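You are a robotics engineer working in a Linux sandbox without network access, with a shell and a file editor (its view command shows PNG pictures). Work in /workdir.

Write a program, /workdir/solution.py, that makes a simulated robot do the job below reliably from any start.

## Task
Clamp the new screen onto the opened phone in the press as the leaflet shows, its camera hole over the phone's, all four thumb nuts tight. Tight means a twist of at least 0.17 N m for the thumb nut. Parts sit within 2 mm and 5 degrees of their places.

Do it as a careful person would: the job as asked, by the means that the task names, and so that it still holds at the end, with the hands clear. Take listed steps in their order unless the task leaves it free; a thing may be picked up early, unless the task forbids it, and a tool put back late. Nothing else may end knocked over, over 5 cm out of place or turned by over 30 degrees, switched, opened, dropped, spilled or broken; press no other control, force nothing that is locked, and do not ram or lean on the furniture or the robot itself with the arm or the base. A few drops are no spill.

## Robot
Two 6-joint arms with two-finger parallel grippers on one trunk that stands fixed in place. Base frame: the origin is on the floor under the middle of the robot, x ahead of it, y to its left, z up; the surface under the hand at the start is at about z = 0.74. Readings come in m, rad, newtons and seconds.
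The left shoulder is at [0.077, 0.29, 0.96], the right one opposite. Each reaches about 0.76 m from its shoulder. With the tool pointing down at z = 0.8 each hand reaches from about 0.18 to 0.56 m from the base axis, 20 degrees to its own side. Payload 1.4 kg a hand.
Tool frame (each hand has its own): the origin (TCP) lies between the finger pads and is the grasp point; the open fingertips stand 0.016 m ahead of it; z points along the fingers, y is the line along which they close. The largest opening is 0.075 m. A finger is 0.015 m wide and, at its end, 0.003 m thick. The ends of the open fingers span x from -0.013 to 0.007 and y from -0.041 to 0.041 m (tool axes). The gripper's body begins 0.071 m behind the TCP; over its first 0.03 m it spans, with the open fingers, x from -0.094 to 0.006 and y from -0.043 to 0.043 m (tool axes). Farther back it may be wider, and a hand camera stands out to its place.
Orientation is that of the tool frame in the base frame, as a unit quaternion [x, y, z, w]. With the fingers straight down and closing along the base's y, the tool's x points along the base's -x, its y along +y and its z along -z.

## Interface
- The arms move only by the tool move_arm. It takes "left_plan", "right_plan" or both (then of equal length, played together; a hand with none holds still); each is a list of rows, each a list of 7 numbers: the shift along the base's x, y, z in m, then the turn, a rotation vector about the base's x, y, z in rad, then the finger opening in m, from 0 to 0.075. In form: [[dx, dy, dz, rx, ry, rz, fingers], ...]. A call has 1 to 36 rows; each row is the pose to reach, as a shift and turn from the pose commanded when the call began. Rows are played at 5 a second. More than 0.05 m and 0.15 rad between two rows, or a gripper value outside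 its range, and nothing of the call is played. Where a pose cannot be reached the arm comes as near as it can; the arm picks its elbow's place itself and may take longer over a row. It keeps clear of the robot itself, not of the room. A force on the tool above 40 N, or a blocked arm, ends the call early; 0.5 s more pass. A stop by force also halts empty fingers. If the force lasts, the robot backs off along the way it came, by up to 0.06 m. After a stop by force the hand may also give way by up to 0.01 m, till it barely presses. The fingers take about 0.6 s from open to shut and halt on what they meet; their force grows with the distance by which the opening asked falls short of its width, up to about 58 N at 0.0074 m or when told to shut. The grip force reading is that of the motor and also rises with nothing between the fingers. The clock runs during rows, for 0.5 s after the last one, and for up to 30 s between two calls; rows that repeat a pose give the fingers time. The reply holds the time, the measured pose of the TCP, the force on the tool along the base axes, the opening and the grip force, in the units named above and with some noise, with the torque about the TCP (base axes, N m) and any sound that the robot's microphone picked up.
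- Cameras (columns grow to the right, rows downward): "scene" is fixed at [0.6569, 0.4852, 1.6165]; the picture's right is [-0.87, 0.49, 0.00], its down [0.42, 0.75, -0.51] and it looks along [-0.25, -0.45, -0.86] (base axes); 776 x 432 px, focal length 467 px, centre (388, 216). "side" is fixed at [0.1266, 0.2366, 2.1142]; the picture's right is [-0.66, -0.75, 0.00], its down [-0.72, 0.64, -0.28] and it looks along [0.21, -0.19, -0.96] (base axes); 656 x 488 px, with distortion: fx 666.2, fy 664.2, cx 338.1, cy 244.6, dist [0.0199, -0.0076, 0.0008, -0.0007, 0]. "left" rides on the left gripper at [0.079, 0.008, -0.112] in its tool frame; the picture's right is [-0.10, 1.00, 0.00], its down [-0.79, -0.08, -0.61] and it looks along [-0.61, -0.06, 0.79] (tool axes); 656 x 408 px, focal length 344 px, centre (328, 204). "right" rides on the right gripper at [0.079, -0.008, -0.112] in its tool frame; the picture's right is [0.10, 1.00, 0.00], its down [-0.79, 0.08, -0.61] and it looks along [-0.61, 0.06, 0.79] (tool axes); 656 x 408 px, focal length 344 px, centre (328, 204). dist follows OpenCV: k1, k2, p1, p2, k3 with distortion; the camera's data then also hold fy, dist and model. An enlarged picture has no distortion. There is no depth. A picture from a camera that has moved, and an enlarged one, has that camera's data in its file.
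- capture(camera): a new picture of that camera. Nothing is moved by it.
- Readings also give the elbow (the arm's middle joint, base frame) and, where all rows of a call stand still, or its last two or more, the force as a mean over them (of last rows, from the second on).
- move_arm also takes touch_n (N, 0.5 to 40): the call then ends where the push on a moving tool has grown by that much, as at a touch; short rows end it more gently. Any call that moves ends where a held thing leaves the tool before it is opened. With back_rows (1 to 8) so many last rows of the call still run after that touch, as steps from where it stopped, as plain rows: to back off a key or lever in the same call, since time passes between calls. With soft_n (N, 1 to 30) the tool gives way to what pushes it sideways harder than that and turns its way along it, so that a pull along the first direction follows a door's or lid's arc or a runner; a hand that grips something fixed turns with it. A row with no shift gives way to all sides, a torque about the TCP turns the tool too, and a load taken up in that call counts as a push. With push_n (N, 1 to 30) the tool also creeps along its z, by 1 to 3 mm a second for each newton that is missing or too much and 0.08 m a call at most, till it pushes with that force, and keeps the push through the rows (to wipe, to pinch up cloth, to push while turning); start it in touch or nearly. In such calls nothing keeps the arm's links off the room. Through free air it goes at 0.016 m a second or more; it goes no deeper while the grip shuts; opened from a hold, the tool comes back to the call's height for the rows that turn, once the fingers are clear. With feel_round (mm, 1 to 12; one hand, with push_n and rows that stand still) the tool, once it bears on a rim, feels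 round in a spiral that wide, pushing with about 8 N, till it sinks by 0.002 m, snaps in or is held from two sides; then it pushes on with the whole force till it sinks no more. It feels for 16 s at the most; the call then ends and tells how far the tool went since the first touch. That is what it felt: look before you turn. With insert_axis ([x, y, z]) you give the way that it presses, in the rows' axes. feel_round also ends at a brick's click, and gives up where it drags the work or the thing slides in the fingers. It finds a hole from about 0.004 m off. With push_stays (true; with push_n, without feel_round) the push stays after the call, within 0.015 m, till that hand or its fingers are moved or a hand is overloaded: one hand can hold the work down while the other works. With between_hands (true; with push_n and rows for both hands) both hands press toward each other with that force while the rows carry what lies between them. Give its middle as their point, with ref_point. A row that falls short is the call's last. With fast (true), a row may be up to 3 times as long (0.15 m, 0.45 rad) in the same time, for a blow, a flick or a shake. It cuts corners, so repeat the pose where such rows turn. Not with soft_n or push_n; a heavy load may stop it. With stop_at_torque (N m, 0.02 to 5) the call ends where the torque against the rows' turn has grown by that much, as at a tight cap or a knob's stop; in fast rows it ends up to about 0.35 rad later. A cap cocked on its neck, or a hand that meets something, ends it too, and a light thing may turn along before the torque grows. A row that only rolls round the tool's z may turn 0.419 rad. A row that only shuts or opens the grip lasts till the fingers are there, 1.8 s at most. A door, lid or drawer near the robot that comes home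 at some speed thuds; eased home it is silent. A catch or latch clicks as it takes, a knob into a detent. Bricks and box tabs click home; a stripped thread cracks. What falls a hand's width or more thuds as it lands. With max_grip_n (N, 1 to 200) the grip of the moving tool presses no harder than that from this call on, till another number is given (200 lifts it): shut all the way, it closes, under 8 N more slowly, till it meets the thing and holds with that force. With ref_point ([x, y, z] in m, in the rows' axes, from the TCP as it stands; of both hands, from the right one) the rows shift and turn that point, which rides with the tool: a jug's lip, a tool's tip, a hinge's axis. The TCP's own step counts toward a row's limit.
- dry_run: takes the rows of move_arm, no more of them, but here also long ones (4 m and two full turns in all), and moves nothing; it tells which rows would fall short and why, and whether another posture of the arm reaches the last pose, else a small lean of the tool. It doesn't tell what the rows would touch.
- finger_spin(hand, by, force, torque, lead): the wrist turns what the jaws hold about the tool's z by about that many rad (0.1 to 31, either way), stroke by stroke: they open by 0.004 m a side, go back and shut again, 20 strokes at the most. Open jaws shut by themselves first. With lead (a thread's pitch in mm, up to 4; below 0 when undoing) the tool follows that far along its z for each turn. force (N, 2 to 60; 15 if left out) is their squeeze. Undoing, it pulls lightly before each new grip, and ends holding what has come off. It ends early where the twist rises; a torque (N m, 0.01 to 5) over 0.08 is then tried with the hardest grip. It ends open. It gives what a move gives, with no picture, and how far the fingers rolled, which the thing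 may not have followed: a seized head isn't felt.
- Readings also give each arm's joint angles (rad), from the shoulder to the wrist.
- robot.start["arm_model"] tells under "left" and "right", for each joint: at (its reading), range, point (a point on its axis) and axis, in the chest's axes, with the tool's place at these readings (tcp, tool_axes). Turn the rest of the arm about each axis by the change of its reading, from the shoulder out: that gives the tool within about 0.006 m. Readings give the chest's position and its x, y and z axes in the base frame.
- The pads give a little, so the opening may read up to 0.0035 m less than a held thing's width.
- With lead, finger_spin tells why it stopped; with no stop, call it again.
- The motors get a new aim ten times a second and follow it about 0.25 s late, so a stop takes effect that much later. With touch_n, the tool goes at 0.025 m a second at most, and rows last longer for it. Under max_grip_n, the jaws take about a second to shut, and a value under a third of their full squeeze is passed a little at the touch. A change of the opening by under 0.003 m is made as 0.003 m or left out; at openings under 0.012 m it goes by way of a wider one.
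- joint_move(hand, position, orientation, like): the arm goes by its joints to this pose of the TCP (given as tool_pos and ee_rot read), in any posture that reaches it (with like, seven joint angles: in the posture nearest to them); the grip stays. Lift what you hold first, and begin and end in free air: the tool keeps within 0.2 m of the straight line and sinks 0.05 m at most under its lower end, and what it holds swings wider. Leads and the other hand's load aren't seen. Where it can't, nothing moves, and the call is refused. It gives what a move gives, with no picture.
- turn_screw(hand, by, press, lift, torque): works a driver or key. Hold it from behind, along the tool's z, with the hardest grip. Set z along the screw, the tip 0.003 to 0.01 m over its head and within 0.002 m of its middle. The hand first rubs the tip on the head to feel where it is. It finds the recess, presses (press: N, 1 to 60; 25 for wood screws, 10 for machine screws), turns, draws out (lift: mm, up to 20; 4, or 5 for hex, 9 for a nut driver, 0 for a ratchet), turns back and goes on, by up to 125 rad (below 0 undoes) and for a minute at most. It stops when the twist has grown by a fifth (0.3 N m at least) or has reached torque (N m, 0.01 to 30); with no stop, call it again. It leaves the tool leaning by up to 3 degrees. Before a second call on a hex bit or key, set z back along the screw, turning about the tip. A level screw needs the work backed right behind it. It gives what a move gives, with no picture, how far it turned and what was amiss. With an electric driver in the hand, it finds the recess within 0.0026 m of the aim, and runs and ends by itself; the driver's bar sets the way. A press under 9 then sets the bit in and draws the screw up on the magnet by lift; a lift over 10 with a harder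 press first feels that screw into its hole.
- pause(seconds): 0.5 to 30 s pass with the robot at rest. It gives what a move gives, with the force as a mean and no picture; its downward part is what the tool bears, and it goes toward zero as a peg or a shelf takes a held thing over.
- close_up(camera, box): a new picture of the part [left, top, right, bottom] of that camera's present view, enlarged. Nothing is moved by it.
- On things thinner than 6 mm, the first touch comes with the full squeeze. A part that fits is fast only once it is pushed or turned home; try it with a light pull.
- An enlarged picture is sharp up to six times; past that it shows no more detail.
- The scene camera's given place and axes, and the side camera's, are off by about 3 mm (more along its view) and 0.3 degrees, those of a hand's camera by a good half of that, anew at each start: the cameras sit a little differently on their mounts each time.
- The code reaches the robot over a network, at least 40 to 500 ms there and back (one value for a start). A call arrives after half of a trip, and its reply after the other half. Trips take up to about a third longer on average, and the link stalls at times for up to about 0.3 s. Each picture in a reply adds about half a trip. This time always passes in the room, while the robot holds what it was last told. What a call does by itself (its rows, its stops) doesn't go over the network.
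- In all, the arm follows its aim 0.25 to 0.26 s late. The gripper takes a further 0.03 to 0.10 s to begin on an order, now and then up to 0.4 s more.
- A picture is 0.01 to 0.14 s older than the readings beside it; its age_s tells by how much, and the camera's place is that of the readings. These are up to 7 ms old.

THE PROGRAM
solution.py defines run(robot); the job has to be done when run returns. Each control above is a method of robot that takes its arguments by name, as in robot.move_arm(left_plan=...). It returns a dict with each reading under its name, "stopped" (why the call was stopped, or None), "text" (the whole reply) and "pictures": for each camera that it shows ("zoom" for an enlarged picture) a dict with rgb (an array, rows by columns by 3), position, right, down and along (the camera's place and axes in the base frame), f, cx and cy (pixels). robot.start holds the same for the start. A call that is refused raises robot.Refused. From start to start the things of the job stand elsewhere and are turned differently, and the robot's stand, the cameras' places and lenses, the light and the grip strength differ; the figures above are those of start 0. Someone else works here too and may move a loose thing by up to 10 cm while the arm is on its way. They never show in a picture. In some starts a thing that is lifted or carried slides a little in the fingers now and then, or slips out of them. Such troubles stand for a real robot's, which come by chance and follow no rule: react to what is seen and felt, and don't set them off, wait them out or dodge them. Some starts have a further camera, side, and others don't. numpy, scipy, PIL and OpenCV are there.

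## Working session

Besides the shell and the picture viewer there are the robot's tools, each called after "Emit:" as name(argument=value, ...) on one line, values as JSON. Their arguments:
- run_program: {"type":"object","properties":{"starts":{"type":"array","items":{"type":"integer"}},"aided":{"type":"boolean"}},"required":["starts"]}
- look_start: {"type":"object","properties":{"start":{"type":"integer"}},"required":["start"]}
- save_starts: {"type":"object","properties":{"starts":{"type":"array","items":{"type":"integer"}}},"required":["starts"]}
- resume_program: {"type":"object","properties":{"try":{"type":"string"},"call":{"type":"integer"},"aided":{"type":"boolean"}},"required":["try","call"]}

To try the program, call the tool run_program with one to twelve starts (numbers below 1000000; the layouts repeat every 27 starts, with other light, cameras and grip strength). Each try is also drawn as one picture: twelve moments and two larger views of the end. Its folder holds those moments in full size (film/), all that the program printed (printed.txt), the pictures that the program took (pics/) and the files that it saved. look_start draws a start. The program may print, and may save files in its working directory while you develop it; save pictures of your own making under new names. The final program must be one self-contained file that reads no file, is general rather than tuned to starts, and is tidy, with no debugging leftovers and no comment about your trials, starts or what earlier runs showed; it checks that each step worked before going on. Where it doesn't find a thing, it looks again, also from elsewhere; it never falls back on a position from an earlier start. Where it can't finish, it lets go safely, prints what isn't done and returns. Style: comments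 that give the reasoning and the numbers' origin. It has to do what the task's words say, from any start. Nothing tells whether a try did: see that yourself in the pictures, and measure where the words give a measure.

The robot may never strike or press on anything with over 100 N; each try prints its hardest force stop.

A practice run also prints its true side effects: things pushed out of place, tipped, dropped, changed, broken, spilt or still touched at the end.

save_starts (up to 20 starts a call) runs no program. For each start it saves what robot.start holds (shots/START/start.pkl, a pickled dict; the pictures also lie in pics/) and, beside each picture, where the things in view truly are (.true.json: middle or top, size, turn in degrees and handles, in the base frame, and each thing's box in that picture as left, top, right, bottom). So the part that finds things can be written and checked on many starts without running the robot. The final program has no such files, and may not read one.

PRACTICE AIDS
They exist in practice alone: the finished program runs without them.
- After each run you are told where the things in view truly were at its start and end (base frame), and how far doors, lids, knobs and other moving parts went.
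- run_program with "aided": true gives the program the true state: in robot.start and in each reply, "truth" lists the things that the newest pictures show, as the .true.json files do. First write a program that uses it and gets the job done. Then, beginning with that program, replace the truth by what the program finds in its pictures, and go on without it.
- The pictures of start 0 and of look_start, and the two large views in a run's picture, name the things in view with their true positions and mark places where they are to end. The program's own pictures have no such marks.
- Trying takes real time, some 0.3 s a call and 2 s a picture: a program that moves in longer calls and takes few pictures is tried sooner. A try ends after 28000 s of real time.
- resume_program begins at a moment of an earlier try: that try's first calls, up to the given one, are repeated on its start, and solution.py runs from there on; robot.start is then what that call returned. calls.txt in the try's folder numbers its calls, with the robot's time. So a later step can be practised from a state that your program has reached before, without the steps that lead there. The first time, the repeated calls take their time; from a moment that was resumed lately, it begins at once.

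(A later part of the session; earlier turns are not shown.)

View /workdir/dev/m.png

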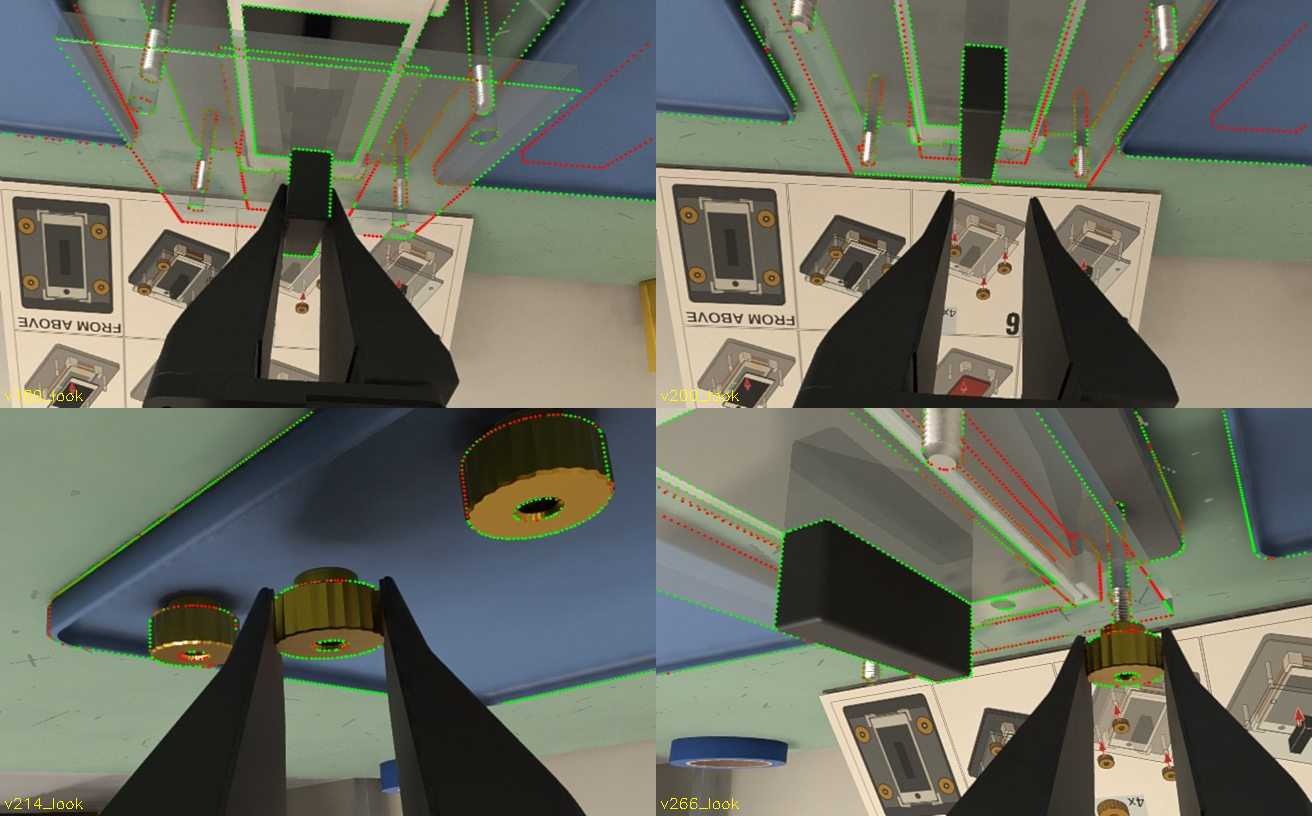

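```bash
cd /workdir; for r in 006 007 008 009 010; do echo "== $r"; head -c 1500 runs/${r}_start0/printed.txt | cut -c1-150 | head -14; done; tail -n 32 runs/008_start0/solution.py
```

```text
== 006
[0.3911 0.0873 0.7562] [ 0.6  0.3 -0.1] stopped in row 23 (left hand): the force on the tool changed by as much as was asked; the commanded pose now l
[0.3998 0.0886 0.7579] [-1.1  1.1  0.5] None [-0.5748 -0.7468  0.2992]
[0.4113 0.0862 0.7578] [-0.7  0.9  0.4] None [-0.6845 -0.8911  0.265 ]
[0.4134 0.0872 0.7563] [-2.5  0.6  1.5] None [-0.3683  0.5586 -0.3565]
[0.4143 0.0848 0.7561] [-5.6  0.1  6. ] None [-0.2019  2.2273 -1.2657]
[0.415  0.0827 0.7562] [-8.1  0.9  7.6] None [-0.1448  4.1475 -2.2085]
[0.4158 0.0822 0.7562] [-11.9   1.4  11.3] None [ 0.062   6.1477 -2.8663]
[0.4166 0.0804 0.7562] [-14.    0.3  12.9] None [ 0.0157  7.9258 -3.482 ]
[0.4174 0.0805 0.7568] [-16.4   0.3  14.5] None [ 0.2977 10.0378 -3.9965]
[0.4177 0.0808 0.7571] [-17.5   1.   17.1] None [ 0.5453 12.1493 -4.4011]
[0.4182 0.0809 0.7575] [-19.8   1.5  19.6] None [ 0.7934 14.1255 -4.8084]
[0.4189 0.0811 0.7579] [-21.2   1.1  20.7] None [ 1.042  16.2145 -5.2164]
[0.4196 0.0814 0.7582] [-21.3   0.1  21.3] None [ 1.2574 18.2868 -5.5197]
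[{'name': 'screen press bed', 'centre': [0.51, 0.09, 0.769], 'size': [0.132, 0.166, 0.058], 'yaw': -90.0, 'tilt': 0, 'foot_top_z': [0.74, 0.798]}]
== 007
left [0.5  0.09 0.83] 0 14 [-0.4431  0.8974  1.115   0.9077  0.1039  0.4316]
  cmd [0. 0. 0. 0. 0. 0.] lag [  4.7  13.3  -4.   -5.8   7.  -13.3] creep [0. 0. 0. 0. 0. 0.] False
  cmd [  8.  14.  15. -13. -14. -13.] lag [  5.2  15.8  -0.6  -3.5  -1.9 -11. ] creep [ 0.9  1.2  5.1 -4.5 -1.  -0.7] False
  cmd [ 14.   8. -14.   9.  14. -13.] lag [  3.6   9.6 -19.   12.3   6.9  -4.3] creep [0. 0. 0. 0. 0. 0.] False
  cmd [ -9. -14. -14. -13. -12. -16.] lag [ -7.4 -11.6  -9.6   4.7  -5.4  -7. ] creep [0. 0. 0. 0. 0. 0.] False
  cmd [ 13.  11. -10.  13.  12.  10.] lag [ 6.7 12.  -6.3 10.7  7.8  5.7] creep [0. 0. 0. 0. 0. 0.] False
  cmd [-11. -13.  10.  12. -11.  11.] lag [ -3.3 -12.7  -0.6   6.1  -1.9   3.8] creep [-2.7  2.5 -4.6  3.1 -2.5 -1.1] False
  cmd [ -9.  14. -15. -10.  15.   8.] lag [ -0.2  14.8 -20.2   3.6   7.    1.3] creep [0. 0. 0. 0. 0. 0.] False
  cmd [ 14. -10.   8. -12.   9.  -9.] lag [ 9.1 -7.8 -4.1  4.8  1.6 -4.3] creep [0. 0. 0. 0. 0. 0.] False
left [0.5  0.06 0.83] 0 30 [-0.546   0.7279  1.468   0.4873  0.2627  0.4844]
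  cmd [0. 0. 0. 0. 0. 0.] lag [ -3.8 -18.7   9.7  -9.8   9.6   7.3] creep [0. 0. 0. 0. 0. 0.] False
  cmd [ 9. 15. 10. -9. 13. 15.] lag [ 2.2 -4.3  8.9 -8.7  7.8 10.6] creep [ 0.1 -0.5  0.9 -0.4 -0.  -0.1] False
  cmd [-12. -13. -16.  15. -12. -15.] lag [ -7.7 -20.3  -9.9   0.4  -2.9  -5.5] creep [0. 0. 0. 0. 0. 0.] False
  cmd [-12. -14. -14.  15.  -9.  13.] lag [ -7.3 -17.1  -8.4   1.5  -0.1   8.2] creep [0. 0. 0. 0. 0. 0.] False
== 008
arrive err [-3.2  2.1  2.9] rot [-0.6  0.3  0.4] q [  4.1 -17.9  17.6   2.3  -9.2   8.5]
pause err [-3.2  2.1  2.9] rot [-0.6  0.3  0.4] q [  4.1 -17.9  17.6   2.3  -9.2   8.5]
pause err [-3.2  2.   2.9] rot [-0.7  0.3  0.3] q [  4.5 -18.7  19.1   0.3 -11.5   6.4]
pause err [-3.2  1.9  2.9] rot [-0.7  0.3  0.3] q [  4.3 -18.5  18.7   0.5 -11.5   6.5]
pause err [-3.   1.7  3. ] rot [-0.7  0.3  0.3] q [  4.2 -17.5  16.6   1.7 -11.4   6.7]
pause err [-2.8  1.6  3.1] rot [-0.7  0.3  0.3] q [  4.2 -16.8  14.9   2.6 -11.4   6.7]
pause err [-2.7  1.4  3.1] rot [-0.7  0.3  0.3] q [  3.9 -16.   13.6   3.2 -11.3   6.9]
same err [-2.7  1.4  3.1] rot [-0.7  0.3  0.3] q [  3.9 -16.   13.6   3.2 -11.3   6.9]
same err [-2.7  1.4  3.1] rot [-0.7  0.3  0.3] q [  3.9 -16.   13.6   3.2 -11.3   6.9]
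same err [-2.7  1.3  3.1] rot [-0.7  0.3  0.3] q [  3.7 -15.8  13.2   3.4 -11.2   7.1]
dither1 err [-0.8 -0.1 -2.5] rot [ 0.2  0.3 -0.1] q [-0.9  5.   0.4 -0.2 -0.4 -0.9]
dither1 err [-0.9  0.7 -1.4] rot [ 0.2  0.2 -0. ] q [-0.2  1.3  2.6  0.5  1.1 -1.1]
dither1 err [-1.5  0.7 -2.4] rot [0.2 0.2 0.1] q [-0.7  0.6  7.6 -3.1  1.6  1.8]
dither1 err [-1.7  0.7 -2.4] rot [ 0.2  0.3 -0.2] q [-0.6  0.2  7.9 -2.9 -1.  -3.3]
== 009
above [ 0.4256 -0.0328  0.7865] 0.04 [-1.  -0.3 -0.1] [-0.02  0.   -0.03] [0.426, -0.033, 0.751] -95.0 0 [0.744, 0.759] []
at [ 0.4227 -0.0313  0.7632] 0.04 [-0.3  0.7  0.4] [-0.01  0.    0.01] [0.426, -0.033, 0.751] -95.0 0 [0.744, 0.759] []
gripped [ 0.423  -0.0312  0.7634] 0.0227 [0.  0.3 0.7] [-0.02 -0.04  0.  ] [0.426, -0.031, 0.752] -94.0 0 [0.744, 0.759] []
lifted [ 0.4213 -0.0295  0.8226] 0.0227 [-0.2  0.  -0.9] [ 0.   -0.02 -0.02] [0.424, -0.029, 0.81] -94.0 1 [0.803, 0.818] []
over [0.4643 0.1417 0.8215] 0.0227 [ 0.2  0.5 -0.3] [ 0.03 -0.01 -0.01] [0.467, 0.142, 0.812] -94.0 0 [0.804, 0.819] []
over [0.4646 0.1383 0.8238] 0.0227 [-0.1 -0.1  0. ] [ 0.   -0.02 -0.01] [0.467, 0.138, 0.814] -94.0 0 [0.806, 0.822] []
over [0.4688 0.1404 0.8258] 0.0227 [-0.5  0.  -0.8] [ 0.04 -0.01  0.  ] [0.472, 0.14, 0.816] -94.0 0 [0.809, 0.824] []
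down [0.4622 0.1414 0.8158] 0.0227 [ 0.   0.6 -0.3] [ 0.04  0.01 -0.05] [0.465, 0.141, 0.806] -94.0 0 [0.798, 0.814] []
down [0.4639 0.1409 0.8142] 0.0227 [0.1 0.2 0.4] [-0.02 -0.01 -0.03] [0.467, 0.14, 0.805] -94.0 1 [0.797, 0.812] []
down [0.4643 0.1403 0.8124] 0.0227 [-0.4  0.1  0.1] [ 0.   -0.04 -0.02] [0.467, 0.14, 0.803] -94.0 1 [0.795, 0.811] []
down [0.4646 0.1401 0.8088] 0.0227 [ 0.5  0.6 -1.5] [-0.11 -0.02 -0.02] [0.468, 0.14, 0.799] -94.0 0 [0.792, 0.807] []
down [0.4648 0.1405 0.8086] 0.0227 [-0.9  0.3  0.5] [-0.04 -0.06  0.  ] [0.468, 0.14, 0.799] -94.0 0 [0.792, 0.807] []
open [0.4646 0.1401 0.8086] 0.0398 [-0.4  1.1 -0.7] [-0.
== 010
at [0.464  0.1371 0.8127] 25.1 0.0398 [-1.1  1.  -0.7] [-0.01  0.04  0.03] [0.468, 0.14, 0.799] -94.0 0 [0.792, 0.807] []
turned [0.4676 0.1443 0.8126] -74.3 0.0234 [-0.4 -0.2  0.4] [-0.04  0.04  0.05] [0.468, 0.14, 0.799] 167.0 0 [0.791, 0.807] []
turned [0.4683 0.1433 0.8151] -74.4 0.023 [-0.6 -0.6 -0.6] [0.   0.03 0.03] [0.468, 0.14, 0.799] 66.0 0 [0.791, 0.806] []
turned [0.468  0.1433 0.815 ] -74.5 0.0229 [-0.2 -0.4 -0.7] [-0.05  0.04  0.05] [0.468, 0.14, 0.798] -30.0 0 [0.791, 0.806] []
turned [0.4677 0.1442 0.8133] -74.3 0.023 [ 0.  -0.5 -0.2] [-0.04  0.03  0.05] [0.468, 0.14, 0.798] -127.0 0 [0.791, 0.806] []
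turned [0.4682 0.1426 0.8145] -74.5 0.0232 [-1.3 -1.   0.2] [ 0.   -0.03  0.04] [0.468, 0.14, 0.798] 133.0 0 [0.79, 0.805] []
turned [0.4678 0.1437 0.8136] -74.4 0.0227 [-0.3 -0.2  0.6] [0.02 0.09 0.06] [0.468, 0.14, 0.798] 33.0 0 [0.79, 0.805] []
turned [0.468  0.1437 0.8134] -74.6 0.0229 [-1.1 -0.1  0.3] [-0.01  0.03  0.02] [0.468, 0.14, 0.797] -61.0 0 [0.79, 0.805] []
turned [0.4682 0.1426 0.813 ] -74.7 0.023 [-1.4 -1.   0.6] [-0.02 -0.04  0.03] [0.468, 0.14, 0.797] -158.0 0 [0.79, 0.805] []
turned [0.4676 0.1441 0.8129] -74.3 0.0232 [ 0.3  0.1 -0.6] [-0.02  0.03  0.05] [0.468, 0.14, 0.797] 102.0 0 [0.789, 0.804] []
turned [0.468  0.1431 0.8131] -74.6 0.0229 [ 0.1 -0.8 -0.5] [0.   0.03 0.06] [0.468, 0.14, 0.797] 2.0 0 [0.789, 0.804] []
turned [0.468  0.1433 0.8125] -74.5 0.0229 [-0.7 -0.8  0.5] [-0.01  0.04  0.02] [0.468, 0.14, 0.796] -94.0 0 [0.789, 0.804] []
        n = int(max(1, np.ceil(np.linalg.norm(d)/step), np.ceil(np.linalg.norm(w)/0.12)))
        P=[(s.cp+d*k/n, rv(w*k/n)@s.cR, g) for k in range(1,n+1)]
        return s.play(P+[P[-1]]*hold, **kw)
    def shift(s, d, **kw): return s.goto(s.cp+d, **kw)
def truth(rep, name):
    return [t for t in rep['truth'] if name in t['name']]
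def run(robot):
    np.set_printoptions(precision=1)
    L = Arm(robot,'left'); Rr = Arm(robot,'right')
    rng=np.random.default_rng(0); A=L
    p=np.array((0.50,0.06,0.85)); R=tool(0,np.radians(28)); q0=ik(p,R,A.side)
    def rep(tag,qc):
        pc,Rc=fk(qc,A.side); print(tag,'err',(A.p-pc)*1000,'rot',np.degrees(logR(A.R@Rc.T)),'q',(A.q-qc)*1000)
    A.goto(p,R,hold=2); rep('arrive',q0)
    for k in range(6):
        A.take(robot.pause(seconds=0.5 if k<3 else 4)); rep('pause',q0)
    for k in range(3):
        A.goto(p,R); rep('same',q0)
    B=np.array([8,18,12,10,10,10])*1e-3*np.array([1,1,-1,1,1,1])
    for mode in (1,2):
      for k in range(5):
        qc=q0+rng.uniform(-0.003,0.003,6)
        P=[]
        for i,a in enumerate(np.linspace(1.5,0,12)):
            P+=[(*fk(qc+B*a*(-1)**i,A.side),A.g)]*mode
        A.play(P); rep('dither%d'%mode,qc)
    # slow ramp in each joint
    for j in range(5):
        qc=q0.copy(); out=[]
        for d in [4]*7+[-4]*12+[4]*5:
            qc[j]+=d*1e-3*(1.5 if j==1 else 1); A.play([(*fk(qc,A.side),A.g)]); out.append(((qc-q0)[j]*1000,*((A.q-q0)*1000)))
        print('joint',j); print(np.array(out).T)
```

```bash
cd /workdir; ls; wc -l src/*.py dev/*.py; cat src/a_*.py src/b_*.py
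```

```text
__pycache__
dev
pics
runs
shots
solution.py
src
start0
    81 src/a_geometry.py
   127 src/b_models.py
   316 src/c_vision.py
   225 src/d_arm.py
   161 src/e_bench.py
   110 src/f_plans.py
   194 src/g_job.py
     9 dev/an1.py
    18 dev/an10.py
    22 dev/an11.py
     4 dev/an12.py
    20 dev/an2.py
    29 dev/an3.py
    19 dev/an4.py
     8 dev/an5.py
    17 dev/an6.py
    14 dev/an7.py
    22 dev/an8.py
     8 dev/an9.py
    69 dev/base.py
    48 dev/cal.py
    73 dev/debug.py
    48 dev/kin.py
     2 dev/lib.py
    10 dev/mont.py
    32 dev/p1.py
    17 dev/plot.py
    16 dev/summ.py
    26 dev/t1.py
    24 dev/t2.py
    27 dev/t3.py
    54 dev/t4.py
    28 dev/t5.py
    15 dev/t6.py
    10 dev/t7.py
    32 dev/tools.py
    27 dev/tri.py
     7 dev/v.py
   383 dev/vis.py
    19 dev/x1.py
    24 dev/x2.py
    11 dev/x3.py
    20 dev/x4.py
    15 dev/x5.py
     7 dev/x6.py
  2448 total
"""Clamps a new screen onto an opened phone in the screen press.

The leaflet's order is: red pad, phone, screen, clear plate, four thumb nuts, with both camera holes at the
end of the bed that is away from the robot.

The arms are soft and their readings are off by millimetres and degrees, while the bed's guides leave half a
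millimetre.  So nothing is done by dead reckoning: the outlines of small 3-D models are fitted to the pictures,
which tells where the fingers, the held part and the bed are relative to each other, and the arm is moved by
the difference.  Lengths are in metres, except in the models and where MM is written.
"""
import cv2
import numpy as np
from scipy.spatial import ConvexHull
from scipy.spatial.transform import Rotation

MM = 1e-3
DEG = np.pi / 180
TABLE = 0.74


class Trouble(Exception):
    """A step did not work out; the caller may look again and repeat it."""


# ---------------------------------------------------------------------------------------------------- poses

def turn(vector):
    return cv2.Rodrigues(np.array(vector, float))[0]


def unturn(matrix):
    return Rotation.from_matrix(matrix).as_rotvec()


def wrap(angle, period=2 * np.pi):
    return (angle + period / 2) % period - period / 2


class Pose:
    """A place p and axes R.  Small changes are 6-vectors: a shift, then a turn about p, both in base axes."""

    def __init__(self, p=(0, 0, 0), R=None):
        self.p = np.array(p, float)
        self.R = np.eye(3) if R is None else R

    def __matmul__(self, other):
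        return Pose(self.p + self.R @ other.p, self.R @ other.R)

    def __call__(self, points):
        return np.asarray(points) @ self.R.T + self.p

    def inv(self):
        return Pose(-self.R.T @ self.p, self.R.T)

    def moved(self, change):
        return Pose(self.p + change[:3], turn(change[3:]) @ self.R)

    def minus(self, other):
        return np.r_[self.p - other.p, unturn(self.R @ other.R.T)]

    def raised(self, height):
        return Pose(self.p + [0, 0, height], self.R)

    @property
    def yaw(self):
        return np.arctan2(self.R[1, 0], self.R[0, 0])

    @property
    def tilt(self):
        return np.arccos(np.clip(self.R[2, 2], -1, 1))


def flat(x, y, z, yaw=0.0):
    return Pose([x, y, z], turn([0, 0, yaw]))


def spread(shift, angle, axes=None):
    """Square root of a pose's covariance, from standard deviations in mm and degrees along the given axes."""
    sizes = np.diag(np.r_[np.ones(3) * shift * MM, np.ones(3) * angle * DEG])
    return sizes if axes is None else np.kron(np.eye(2), axes) @ sizes


# --------------------------------------------------------------------------------------------------- models

# What tells the inside of a thing from what is around it: weights on the step in log R, G, B across its
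# outline, divided by a typical step.  Steps in the logarithm do not depend on a camera's gain or colour cast.
CUES = {
    'red': np.array([1, -.5, -.5]) / .40,
    'light': np.array([1, 1, 1]) / .75,
    'dark': np.array([-1, -1, -1]) / .75,
    'gold': np.array([.6, .4, -1]) / .40,
    'green': np.array([-1, 1, 0]) / .30,
    'grey': np.array([.6, -1, .4]) / .10,       # against the green mat
    'blue': np.array([0, -1, 1]) / .25,
    'clear': np.array([1, .3, -.3]) / .12,      # the plate is a thin milky veil
    'any': None,                                # steel mirrors whatever is near
}


class Solid:
    """A convex solid.  With a cue its outline is looked for in pictures; if opaque it hides other outlines, and
    if opaque or `hard` it is in the hand's way."""

    def __init__(self, points, cue=None, opaque=True, hard=False, weight=1.0):
        self.points, self.opaque, self.hard, self.weight = np.array(points) * MM, opaque, opaque or hard, weight
        self.low, self.high = self.points.min(0), self.points.max(0)
        self.cue = list(CUES).index(cue) if cue else None
        self.centre = self.points.mean(0)
        self.radius = np.linalg.norm(self.points - self.centre, axis=1).max()
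        hull = ConvexHull(self.points)
        self.triangles, self.planes = self.points[hull.simplices], np.unique(hull.equations.round(7), axis=0)
        edges = [(np.delete(hull.simplices[i], k), hull.equations[[i, j]])
                 for i, others in enumerate(hull.neighbors) for k, j in enumerate(others)
                 if i < j and hull.equations[i, :3] @ hull.equations[j, :3] < 1 - 1e-7]
        self.edges = self.points[np.array([ends for ends, _ in edges])]
        self.edge_faces = np.array([faces for _, faces in edges])

    def distance(self, points):
        """How far points lie outside the solid (a little too small near its edges)."""
        return (points @ self.planes[:, :3].T + self.planes[:, 3]).max(1)

    def entry(self, origin, rays):
        """How far along each ray it enters the solid; infinite where it misses."""
        slope = rays @ self.planes[:, :3].T
        with np.errstate(divide='ignore', invalid='ignore'):
            t = -(self.planes[:, :3] @ origin + self.planes[:, 3]) / slope
        enter = np.where(slope < 0, t, -np.inf).max(1)
        leave = np.where(slope > 0, t, np.inf).min(1)
        return np.where((enter < leave) & (leave > 0), enter, np.inf)


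def skin(solids, spacing):
    """Points about `spacing` apart all over the solids."""
    points = []
    for a, b, c in np.vstack([solid.triangles for solid in solids]):
        n = int(np.linalg.norm([b - a, c - a, c - b], axis=1).max() / spacing) + 1
        points += [a + (i * (b - a) + j * (c - a)) / n for i in range(n + 1) for j in range(n + 1 - i)]
    points = np.array(points)
    return points[np.unique(np.rint(points / spacing * [1, 2, 1]), axis=0, return_index=True)[1]]


def slab(length, width, low, high, corner=0.0, bevel=0.0, at=(0, 0), **looks):
    """A box with rounded corners and bevelled rims."""
    arc = np.linspace(0, 1, 7 if corner > 2 else 3) if corner else np.array([.5])
    levels = [(low, bevel), (low + bevel, 0), (high - bevel, 0), (high, bevel)] if bevel else [(low, 0), (high, 0)]
    points = []
    for z, inset in levels:
        r = max(corner - inset, 0.01)
        for k, (sx, sy) in enumerate([(1, 1), (-1, 1), (-1, -1), (1, -1)]):
            points += [[at[0] + sx * (length / 2 - inset - r) + r * np.cos(a),
                        at[1] + sy * (width / 2 - inset - r) + r * np.sin(a), z] for a in np.pi / 2 * (k + arc)]
    return Solid(points, **looks)


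def disc(diameter, low, high, bevel=0.0, **more):
    return slab(diameter + .01, diameter + .01, low, high, diameter / 2, bevel, **more)


def patch(length, width, z, **more):
    return slab(length, width, z, z + .05, opaque=False, **more)


def spot(diameter, z, **more):
    return disc(diameter, z, z + .05, opaque=False, **more)


def pad(width):
    return [slab(125.7, width, 0, 8, 4.8, .5, cue='red')]


def tray(length, width):
    """The blue outline, the floor, and the four sides of the rim."""
    rims = [slab(length - 14, 5, 0, 11, at=(0, s * (width / 2 - 2.5))) for s in (1, -1)]
    rims += [slab(5, width - 14, 0, 11, at=(s * (length / 2 - 2.5), 0)) for s in (1, -1)]
    return [slab(length, width, 0, 11, 11, 1, cue='blue', opaque=False, weight=.5), slab(length - 8, width - 8, 0, 4)] + rims


# Sizes in mm, as measured in enlarged pictures.  Each model has its origin in the middle of its underside and
# x along its length, toward the camera hole where it has one.
RIM = 11 * MM
CORNERS = [(1, 1), (-1, -1), (1, -1), (-1, 1)]
STUDS = [(42 * sx, 50 * sy) for sx, sy in CORNERS]       # in crosswise order
MODELS = {
    'bed': [slab(166, 132, 2, 14, 7, 1, cue='grey')]
    + [disc(5.7, 14, 45, at=at, cue='any') for at in STUDS]
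    + [disc(5.85, 45, 58, .6, at=at, cue='any') for at in STUDS]
    + [slab(16.8, 4, 14, 33.8, .9, .6, at=(59.0 * sx, 32.4 * sy), cue='light') for sx, sy in CORNERS]
    + [slab(4, 16.8, 14, 33.8, .9, .6, at=(65.4 * sx, 26.0 * sy), cue='light') for sx, sy in CORNERS],
    'pad': pad(59.6),
    'phone': [slab(125.6, 59, 0, 9, 4.5, .7, cue='gold', weight=.4),
              patch(116.1, 50.6, 9, corner=3, cue='light'),
              patch(58.5, 42.3, 9, at=(-12.2, 0), cue='dark'),
              patch(24.3, 42.3, 9, at=(33, 0), cue='green'),
              patch(8.5, 22.2, 9, at=(-50.6, 0), cue='red'),
              spot(8.9, 9, at=(51.5, 0), cue='dark')],
    'screen': [slab(125.9, 59.9, 0, 3, 5, .4, cue='light'),
               patch(93.7, 51.4, 3, at=(-.7, 0), cue='dark'),
               spot(8.9, 3, at=(52.6, 0), cue='dark')],
    'plate': [slab(51.7, 13.7, 12, 36, 1.2, .8, cue='dark'),
              slab(131.7, 123.8, 0, 12, opaque=False, hard=True),
              patch(131.7, 123.8, 11.8, cue='clear'),
              patch(118, 54, 4, cue='clear', weight=.3)]
    + [spot(7.6, 11.8, at=at, cue='any') for at in STUDS],
    'nut': [disc(23.6, 4.4, 15, .4, cue='gold'), spot(8, 15, cue='dark')],
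    'parts tray': tray(220, 226),
    'phone tray': tray(200, 226) + [slab(116, 50, 4, 11, at=(0, 45), cue='any', weight=.3)],
}
```

```bash
cd /workdir; cat src/c_*.py
```

```text
# --------------------------------------------------------------------------------------------------- vision

class Body:
    """Solids with a pose.  If `doubt` is given, fit() may move it that far from `prior`."""

    def __init__(self, solids, pose, doubt=None):
        self.solids = solids
        self.expect(pose, doubt)

    def expect(self, pose, doubt=None):
        self.pose, self.prior, self.doubt = pose, pose, doubt


class Rider:
    """Solids that move with another body, as the fingers do with the hand."""
    doubt = None

    def __init__(self, solids, carrier, offset=Pose()):
        self.solids, self.carrier, self.offset = solids, carrier, offset

    @property
    def pose(self):
        return self.carrier.pose @ self.offset


def given_pose(picture):
    """The camera's pose as the robot tells it; the axes come rounded and are made square again."""
    u, _, vt = np.linalg.svd(np.array([picture['right'], picture['down'], picture['along']], float).T)
    return Pose(picture['position'], u @ vt)


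class View:
    """A picture from a camera that sits at `lens` on the body `mount`."""

    def __init__(self, picture, mount, lens=Pose()):
        self.rgb = np.ascontiguousarray(picture['rgb'], np.float32)
        self.size = np.array(self.rgb.shape[1::-1])
        self.f = float(picture['f'])
        self.centre = np.array([picture['cx'], picture['cy']]) - .5       # pixel k covers k to k + 1
        self.mount, self.lens = mount, lens

    @property
    def pose(self):
        return self.mount.pose @ self.lens

    def project(self, points):
        local = self.pose.inv()(points)
        depth = np.maximum(local[..., 2], 1e-3)
        return local[..., :2] / depth[..., None] * self.f + self.centre, depth

    def rays(self, pixels):
        xy = (np.asarray(pixels) - self.centre) / self.f
        return np.concatenate([xy, np.ones_like(xy[..., :1])], -1) @ self.pose.R.T

    def slopes(self, points, directions, pivot):
        """How far the points' pixels move along `directions` for a small change of pose about `pivot`."""
        pixels, depth = self.project(points)
        slope = np.c_[directions * self.f, ((self.centre - pixels) * directions).sum(1)] / depth[:, None]
        slope = slope @ self.pose.R.T
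        return np.c_[slope, np.cross(points - pivot, slope)]

    def levelled(self, low, high, z, pixel):
        """The picture as if the camera looked straight down: there a thing looks the same wherever it lies."""
        eye = self.pose.p
        f = (eye[2] - z) / pixel
        size = np.ceil((np.array(high) - low) / pixel).astype(int)
        picture = {'rgb': np.zeros((size[1], size[0], 3)), 'f': f,
                   'cx': (eye[0] - low[0]) / pixel, 'cy': (high[1] - eye[1]) / pixel}
        level = View(picture, Body([], Pose(eye, np.diag([1., -1, -1]))))
        source, depth = self.project(eye + level.rays(np.dstack(np.meshgrid(*map(np.arange, size)))))
        blur = max(0.4 * pixel * self.f / (np.median(depth) * (eye[2] - z)), 0.1)
        level.rgb = cv2.remap(cv2.GaussianBlur(self.rgb, (0, 0), blur), source.astype(np.float32), None,
                              cv2.INTER_LINEAR, borderMode=cv2.BORDER_REPLICATE)
        return level


class Outline:
    """Points on the outlines of some bodies that a view should show, with their outward normals."""

    def __init__(self, view, bodies, hiding=(), spacing=4.0):
        self.view, self.bodies = view, bodies
        self.keep(np.concatenate([self.trace(b, s, spacing) for b, body in enumerate(bodies)
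                                  for s, solid in enumerate(body.solids) if solid.cue is not None]))
        pixels, depth = view.project(self.points())
        self.keep(self.table[(depth > .02) & (pixels > 2).all(1) & (pixels < view.size - 3).all(1)])
        self.keep(self.table[self.unhidden(list(bodies) + list(hiding))])

    def keep(self, table):
        self.table, self.local, self.weight = table, table[:, :3], table[:, 5]
        self.normal = table[:, 3:5] / np.maximum(np.linalg.norm(table[:, 3:5], axis=1, keepdims=True), 1e-12)
        self.body, self.solid, self.cue = table[:, 6:9].T.astype(int)

    def trace(self, b, s, spacing):
        """A solid's outline consists of the edges between a face turned toward the camera and one turned away."""
        pose, solid, eye = self.bodies[b].pose, self.bodies[b].solids[s], self.view.pose
        origin = pose.inv()(eye.p)
        front = solid.edge_faces[..., :3] @ origin + solid.edge_faces[..., 3] > 0
        first, second = (solid.edges[front[:, 0] != front[:, 1]] - origin).transpose(1, 0, 2)
        normal = np.cross(first, second)
        normal *= -np.sign(normal @ (solid.centre - origin))[:, None]
        seen_length = np.arctan2(np.linalg.norm(normal, axis=1), (first * second).sum(1)) * self.view.f
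        run = np.r_[0, np.cumsum(seen_length)]
        along = np.arange(min(spacing, run[-1]) / 2, run[-1], spacing)
        k = np.searchsorted(run, along, side='right') - 1
        points = origin + first[k] + ((along - run[k]) / seen_length[k])[:, None] * (second - first)[k]
        return np.c_[points, normal[k] @ pose.R.T @ eye.R[:, :2], np.tile([solid.weight, b, s, solid.cue], (len(k), 1))]

    def unhidden(self, bodies):
        """False for points behind or within 3 px of something nearer, or in front of something of the same colour."""
        eye = self.view.pose.p
        pixels, depth = self.view.project(self.points())
        rays = [self.view.rays(pixels + aside * self.normal) for aside in (.3, 3)]
        unit = rays[0] / np.linalg.norm(rays[0], axis=1, keepdims=True)
        shown = np.ones(len(depth), bool)
        for b, body in enumerate(bodies):
            pose = body.pose
            origin, own = pose.inv()(eye), self.body == b
            # A ray 3 px beside a point may meet the face that the point lies on somewhat earlier.
            limit = depth - .7 * MM - 12 * depth / self.view.f * own
            for s, solid in enumerate(body.solids):
                if not solid.opaque:
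                    continue
                toward = pose(solid.centre) - eye
                near = shown & (toward @ toward - (unit @ toward) ** 2 < (1.2 * solid.radius) ** 2)
                near &= ~(own & (self.solid == s))
                if near.any():
                    entry = np.minimum(*(solid.entry(origin, ray[near] @ pose.R) for ray in rays))
                    shown[near] = (entry >= limit[near]) & ~((self.cue[near] == solid.cue) & np.isfinite(entry))
        return shown

    def points(self):
        points = np.zeros_like(self.local)
        for b, body in enumerate(self.bodies):
            points[self.body == b] = body.pose(self.local[self.body == b])
        return points

    def scan(self, reach):
        """Notes the colour steps within `reach` px across the outline: where they are and how well they suit."""
        self.start = self.view.project(self.points())[0]
        steps = np.arange(-reach, reach + 1)
        self.place = self.score = np.zeros((len(self.start), len(steps)))
        if not len(self.start):
            return
        lines = self.start[:, None] + np.arange(-reach - 2, reach + 3)[:, None] * self.normal[:, None]
        tangent = self.normal[:, None, ::-1] * [1, -1]
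        colour = np.mean([cv2.remap(self.view.rgb, (lines + k * tangent).astype(np.float32), None, cv2.INTER_LINEAR,
                                    borderMode=cv2.BORDER_REPLICATE) for k in (-1.3, 0, 1.3)], 0)

        def at(values, offset):
            return values[:, 2 + offset:2 + offset + len(steps)]

        log = np.log(colour + 12)           # the offset keeps the grain in black from counting as steps
        step = (at(log, -1) + at(log, -2) - at(log, 1) - at(log, 2)) / 2
        score = np.linalg.norm(step, axis=2) / .35
        for k, cue in enumerate(CUES.values()):
            if cue is not None:
                score[self.cue == k] = step[self.cue == k] @ cue
        before, here, after = (np.linalg.norm(at(colour, k + 1) - at(colour, k - 1), axis=2) for k in (-1, 0, 1))
        peak = (here >= before) & (here > after) & (here > 4)
        self.place = steps + peak * .5 * (before - after) / np.minimum(before - 2 * here + after, -1e-6)
        self.score = peak * np.tanh(np.maximum(score, 0))

    def match(self, width):
        """Each point's distance to its likeliest edge, and the trust in that edge (0 to 1)."""
        pixels = self.view.project(self.points())[0]
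        gap = self.place - ((pixels - self.start) * self.normal).sum(1)[:, None]
        trust = self.score / (1 + (gap / width) ** 2) ** 2
        best = np.arange(len(gap)), trust.argmax(1)
        return gap[best], trust[best]


def support(outlines, bodies, width=2.0):
    """The share of the bodies' outlines that has a suitable edge; a few points alone count for little."""
    found = total = 0
    for outline in outlines:
        chosen = np.array([body in bodies for body in outline.bodies])[outline.body]
        found += outline.weight[chosen] @ outline.match(width)[1][chosen]
        total += outline.weight[chosen].sum()
    return found / (total + 6)


def fit(views, bodies, hiding=(), widths=(6, 3, 1.5), spacing=4.0):
    """Moves the doubtful bodies and cameras till the outlines lie on the pictures' edges (Gauss-Newton).

    Each of `widths` is one round, in which edges much farther off than that many pixels are ignored."""
    free = [body for body in dict.fromkeys(list(bodies) + [view.mount for view in views]) if body.doubt is not None]
    slots = {body: slice(6 * i, 6 * i + 6) for i, body in enumerate(free)}
    for width in widths:
        outlines = [Outline(view, bodies, hiding, spacing) for view in views]
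        for outline in outlines:
            outline.scan(int(2.5 * width) + 2)
        for _ in range(5 if free else 0):
            normal, pull = np.zeros((6 * len(free),) * 2), np.zeros(6 * len(free))
            for body, slot in slots.items():
                normal[slot, slot] = np.linalg.inv(body.doubt @ body.doubt.T)
                pull[slot] = normal[slot, slot] @ body.prior.minus(body.pose)
            for outline in outlines:
                view, points = outline.view, outline.points()
                gap, trust = outline.match(width)
                slopes = np.zeros((len(gap), len(pull)))
                for b, body in enumerate(bodies):
                    if body in slots:
                        own = outline.body == b
                        slopes[own, slots[body]] = view.slopes(points[own], outline.normal[own], body.pose.p)
                if view.mount in slots:
                    slopes[:, slots[view.mount]] = -view.slopes(points, outline.normal, view.mount.pose.p)
                weighted = slopes.T * (trust * outline.weight / (width ** 2 + 1))
                normal += weighted @ slopes
                pull += weighted @ gap
            covariance = np.linalg.inv(normal)
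            for body, slot in slots.items():
                body.pose, body.covariance = body.pose.moved(covariance[slot] @ pull), covariance[slot, slot]
    return outlines


class EdgeMaps(dict):
    """For each cue and each of 16 directions: how much every pixel of a shrunk view looks like such an edge."""

    def __init__(self, view, scale, border):
        small = cv2.resize(view.rgb, None, fx=scale, fy=scale, interpolation=cv2.INTER_AREA)
        self.log, self.scale, self.border = np.log(cv2.GaussianBlur(small, (0, 0), .6) + 12), scale, border

    def __missing__(self, key):
        cue = list(CUES.values())[key[0]]
        channel = self.log @ np.float32(CUES['light'] if cue is None else cue)
        gx, gy = cv2.Sobel(channel, -1, 1, 0), cv2.Sobel(channel, -1, 0, 1)
        size = np.hypot(gx, gy) + 1e-6
        strength = np.tanh(size / 3.5)          # Sobel gives about 3.5 for a soft step of 1
        for k, angle in enumerate(np.float32(np.arange(16) * np.pi / 8)):
            facing = -(gx * np.cos(angle) + gy * np.sin(angle)) / size
            like = strength * np.square(np.square(facing if cue is None else np.maximum(facing, 0)))
            like = cv2.blur(cv2.dilate(like, np.ones((2, 2))), (2, 2), anchor=(0, 0))
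            self[key[0], k] = np.pad(like, self.border)
        return self[key]

    def votes(self, outline, pixels, reach):
        """The outline's mean likeness when drawn at `pixels`, for every shift up to `reach` (x, y)."""
        rx, ry = reach
        total = np.zeros((2 * ry + 1, 2 * rx + 1), np.float32)
        places = np.rint((pixels + .5) * self.scale - .5).astype(int) + self.border
        bins = np.rint(np.arctan2(outline.normal[:, 1], outline.normal[:, 0]) / (np.pi / 8)).astype(int) % 16
        for (x, y), k, cue, weight in zip(places, bins, outline.cue, outline.weight):
            part = self[cue, k][max(y - ry, 0):y + ry + 1, max(x - rx, 0):x + rx + 1]
            if part.shape == total.shape:
                cv2.scaleAdd(part, weight, total, total)
        return total / outline.weight.sum()


def seek(view, mover, bodies, hiding=(), scale=.5, draws=200):
    """Finds `mover`, which is the one body or else the view's mount, from farther off than fit() can.

    Poses drawn from its doubt are slid over the shrunk picture, and the best few are fitted."""
    outline = Outline(view, bodies, hiding)
    if len(outline.table) < 8:
        return
    outline.keep(outline.table[::len(outline.table) // 130 + 1])
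    home, shapes, shifts = view.project(outline.points())[0], [], []
    for draw in np.random.default_rng(0).normal(size=(draws, 6)) * np.linspace(0, 1.4, draws)[:, None] ** .5:
        mover.pose = mover.prior.moved(mover.doubt @ draw)
        pixels = view.project(outline.points())[0]
        shifts.append((pixels - home).mean(0))
        shapes.append(pixels - shifts[-1])
    reach = np.clip(np.ceil(3 * np.std(shifts, 0) * scale).astype(int) + 2, 3, 40)
    maps, guesses = EdgeMaps(view, scale, 2 * reach.max()), []
    for pixels in shapes:
        _, best, _, where = cv2.minMaxLoc(maps.votes(outline, pixels, reach))
        guesses.append((best, pixels + (where - reach) / scale))
    tried, results, movable = [], [], list(dict.fromkeys([mover] + list(bodies)))
    for _, targets in sorted(guesses, key=lambda guess: -guess[0])[:draws // 4]:
        if len(tried) < 5 and all(np.abs(targets - other).mean() * scale > 1.2 for other in tried):
            tried.append(targets)
            for body in movable:
                body.pose = body.prior
            drag(mover, outline, targets)
            fitted = fit([view], bodies, hiding, (2 / scale, 1 / scale), 3 / scale)
            results.append((support(fitted, bodies, 1 / scale), [body.pose for body in movable]))
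    for body, pose in zip(movable, max(results, key=lambda result: result[0])[1]):
        body.pose = pose


def drag(mover, outline, targets):
    """Gives `mover` the likeliest pose that brings the outline's points near the target pixels."""
    view, stiffness = outline.view, np.linalg.inv(mover.doubt @ mover.doubt.T)
    for _ in range(3):
        points = outline.points()
        slopes = np.vstack([view.slopes(points, np.tile(axis, (len(points), 1)), mover.pose.p) for axis in np.eye(2)])
        slopes *= -1 if mover is view.mount else 1
        gaps = (targets - view.project(points)[0]).T.ravel()
        weighted = slopes.T * 10 / len(points)
        pull = weighted @ gaps + stiffness @ mover.prior.minus(mover.pose)
        mover.pose = mover.pose.moved(np.linalg.solve(weighted @ slopes + stiffness, pull))


def sweep(view, solids, low, high, z, period, count, pixel=2 * MM):
    """The likeliest poses of a thing that lies flat at height z between the corners `low` and `high`.

    It looks the same after a turn by `period`."""
    size = max(np.linalg.norm(solid.points[:, :2], axis=1).max() for solid in solids)
    middle, reach = (np.array(low) + high) / 2, np.ceil((np.array(high) - low) / 2 / pixel).astype(int)
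    level = view.levelled(np.array(low) - 1.3 * size, np.array(high) + 1.3 * size, z + 8 * MM, pixel)
    maps, found = EdgeMaps(level, 1, 4), []
    for yaw in np.arange(0, period + 1e-9, 2.5 * pixel / size):       # the far corner moves 2.5 px a step
        outline = Outline(level, [Body(solids, flat(*middle, z, yaw))], spacing=np.clip(size / pixel / 10, 1, 5))
        votes = maps.votes(outline, level.project(outline.points())[0], reach)
        for _ in range(count if period == 0 else 2):
            _, best, _, where = cv2.minMaxLoc(votes)
            found.append((best, flat(*middle + (where - reach) * [pixel, -pixel], z, yaw)))
            cv2.circle(votes, where, int(12 * MM / pixel), 0, -1)
    poses = []
    for _, pose in sorted(found, key=lambda entry: -entry[0]):
        if len(poses) < count and all(np.linalg.norm(pose.p - other.p) > 8 * MM
                                      or abs(wrap(pose.yaw - other.yaw, period + 1e-9)) > 12 * DEG for other in poses):
            poses.append(pose)
    return poses
```

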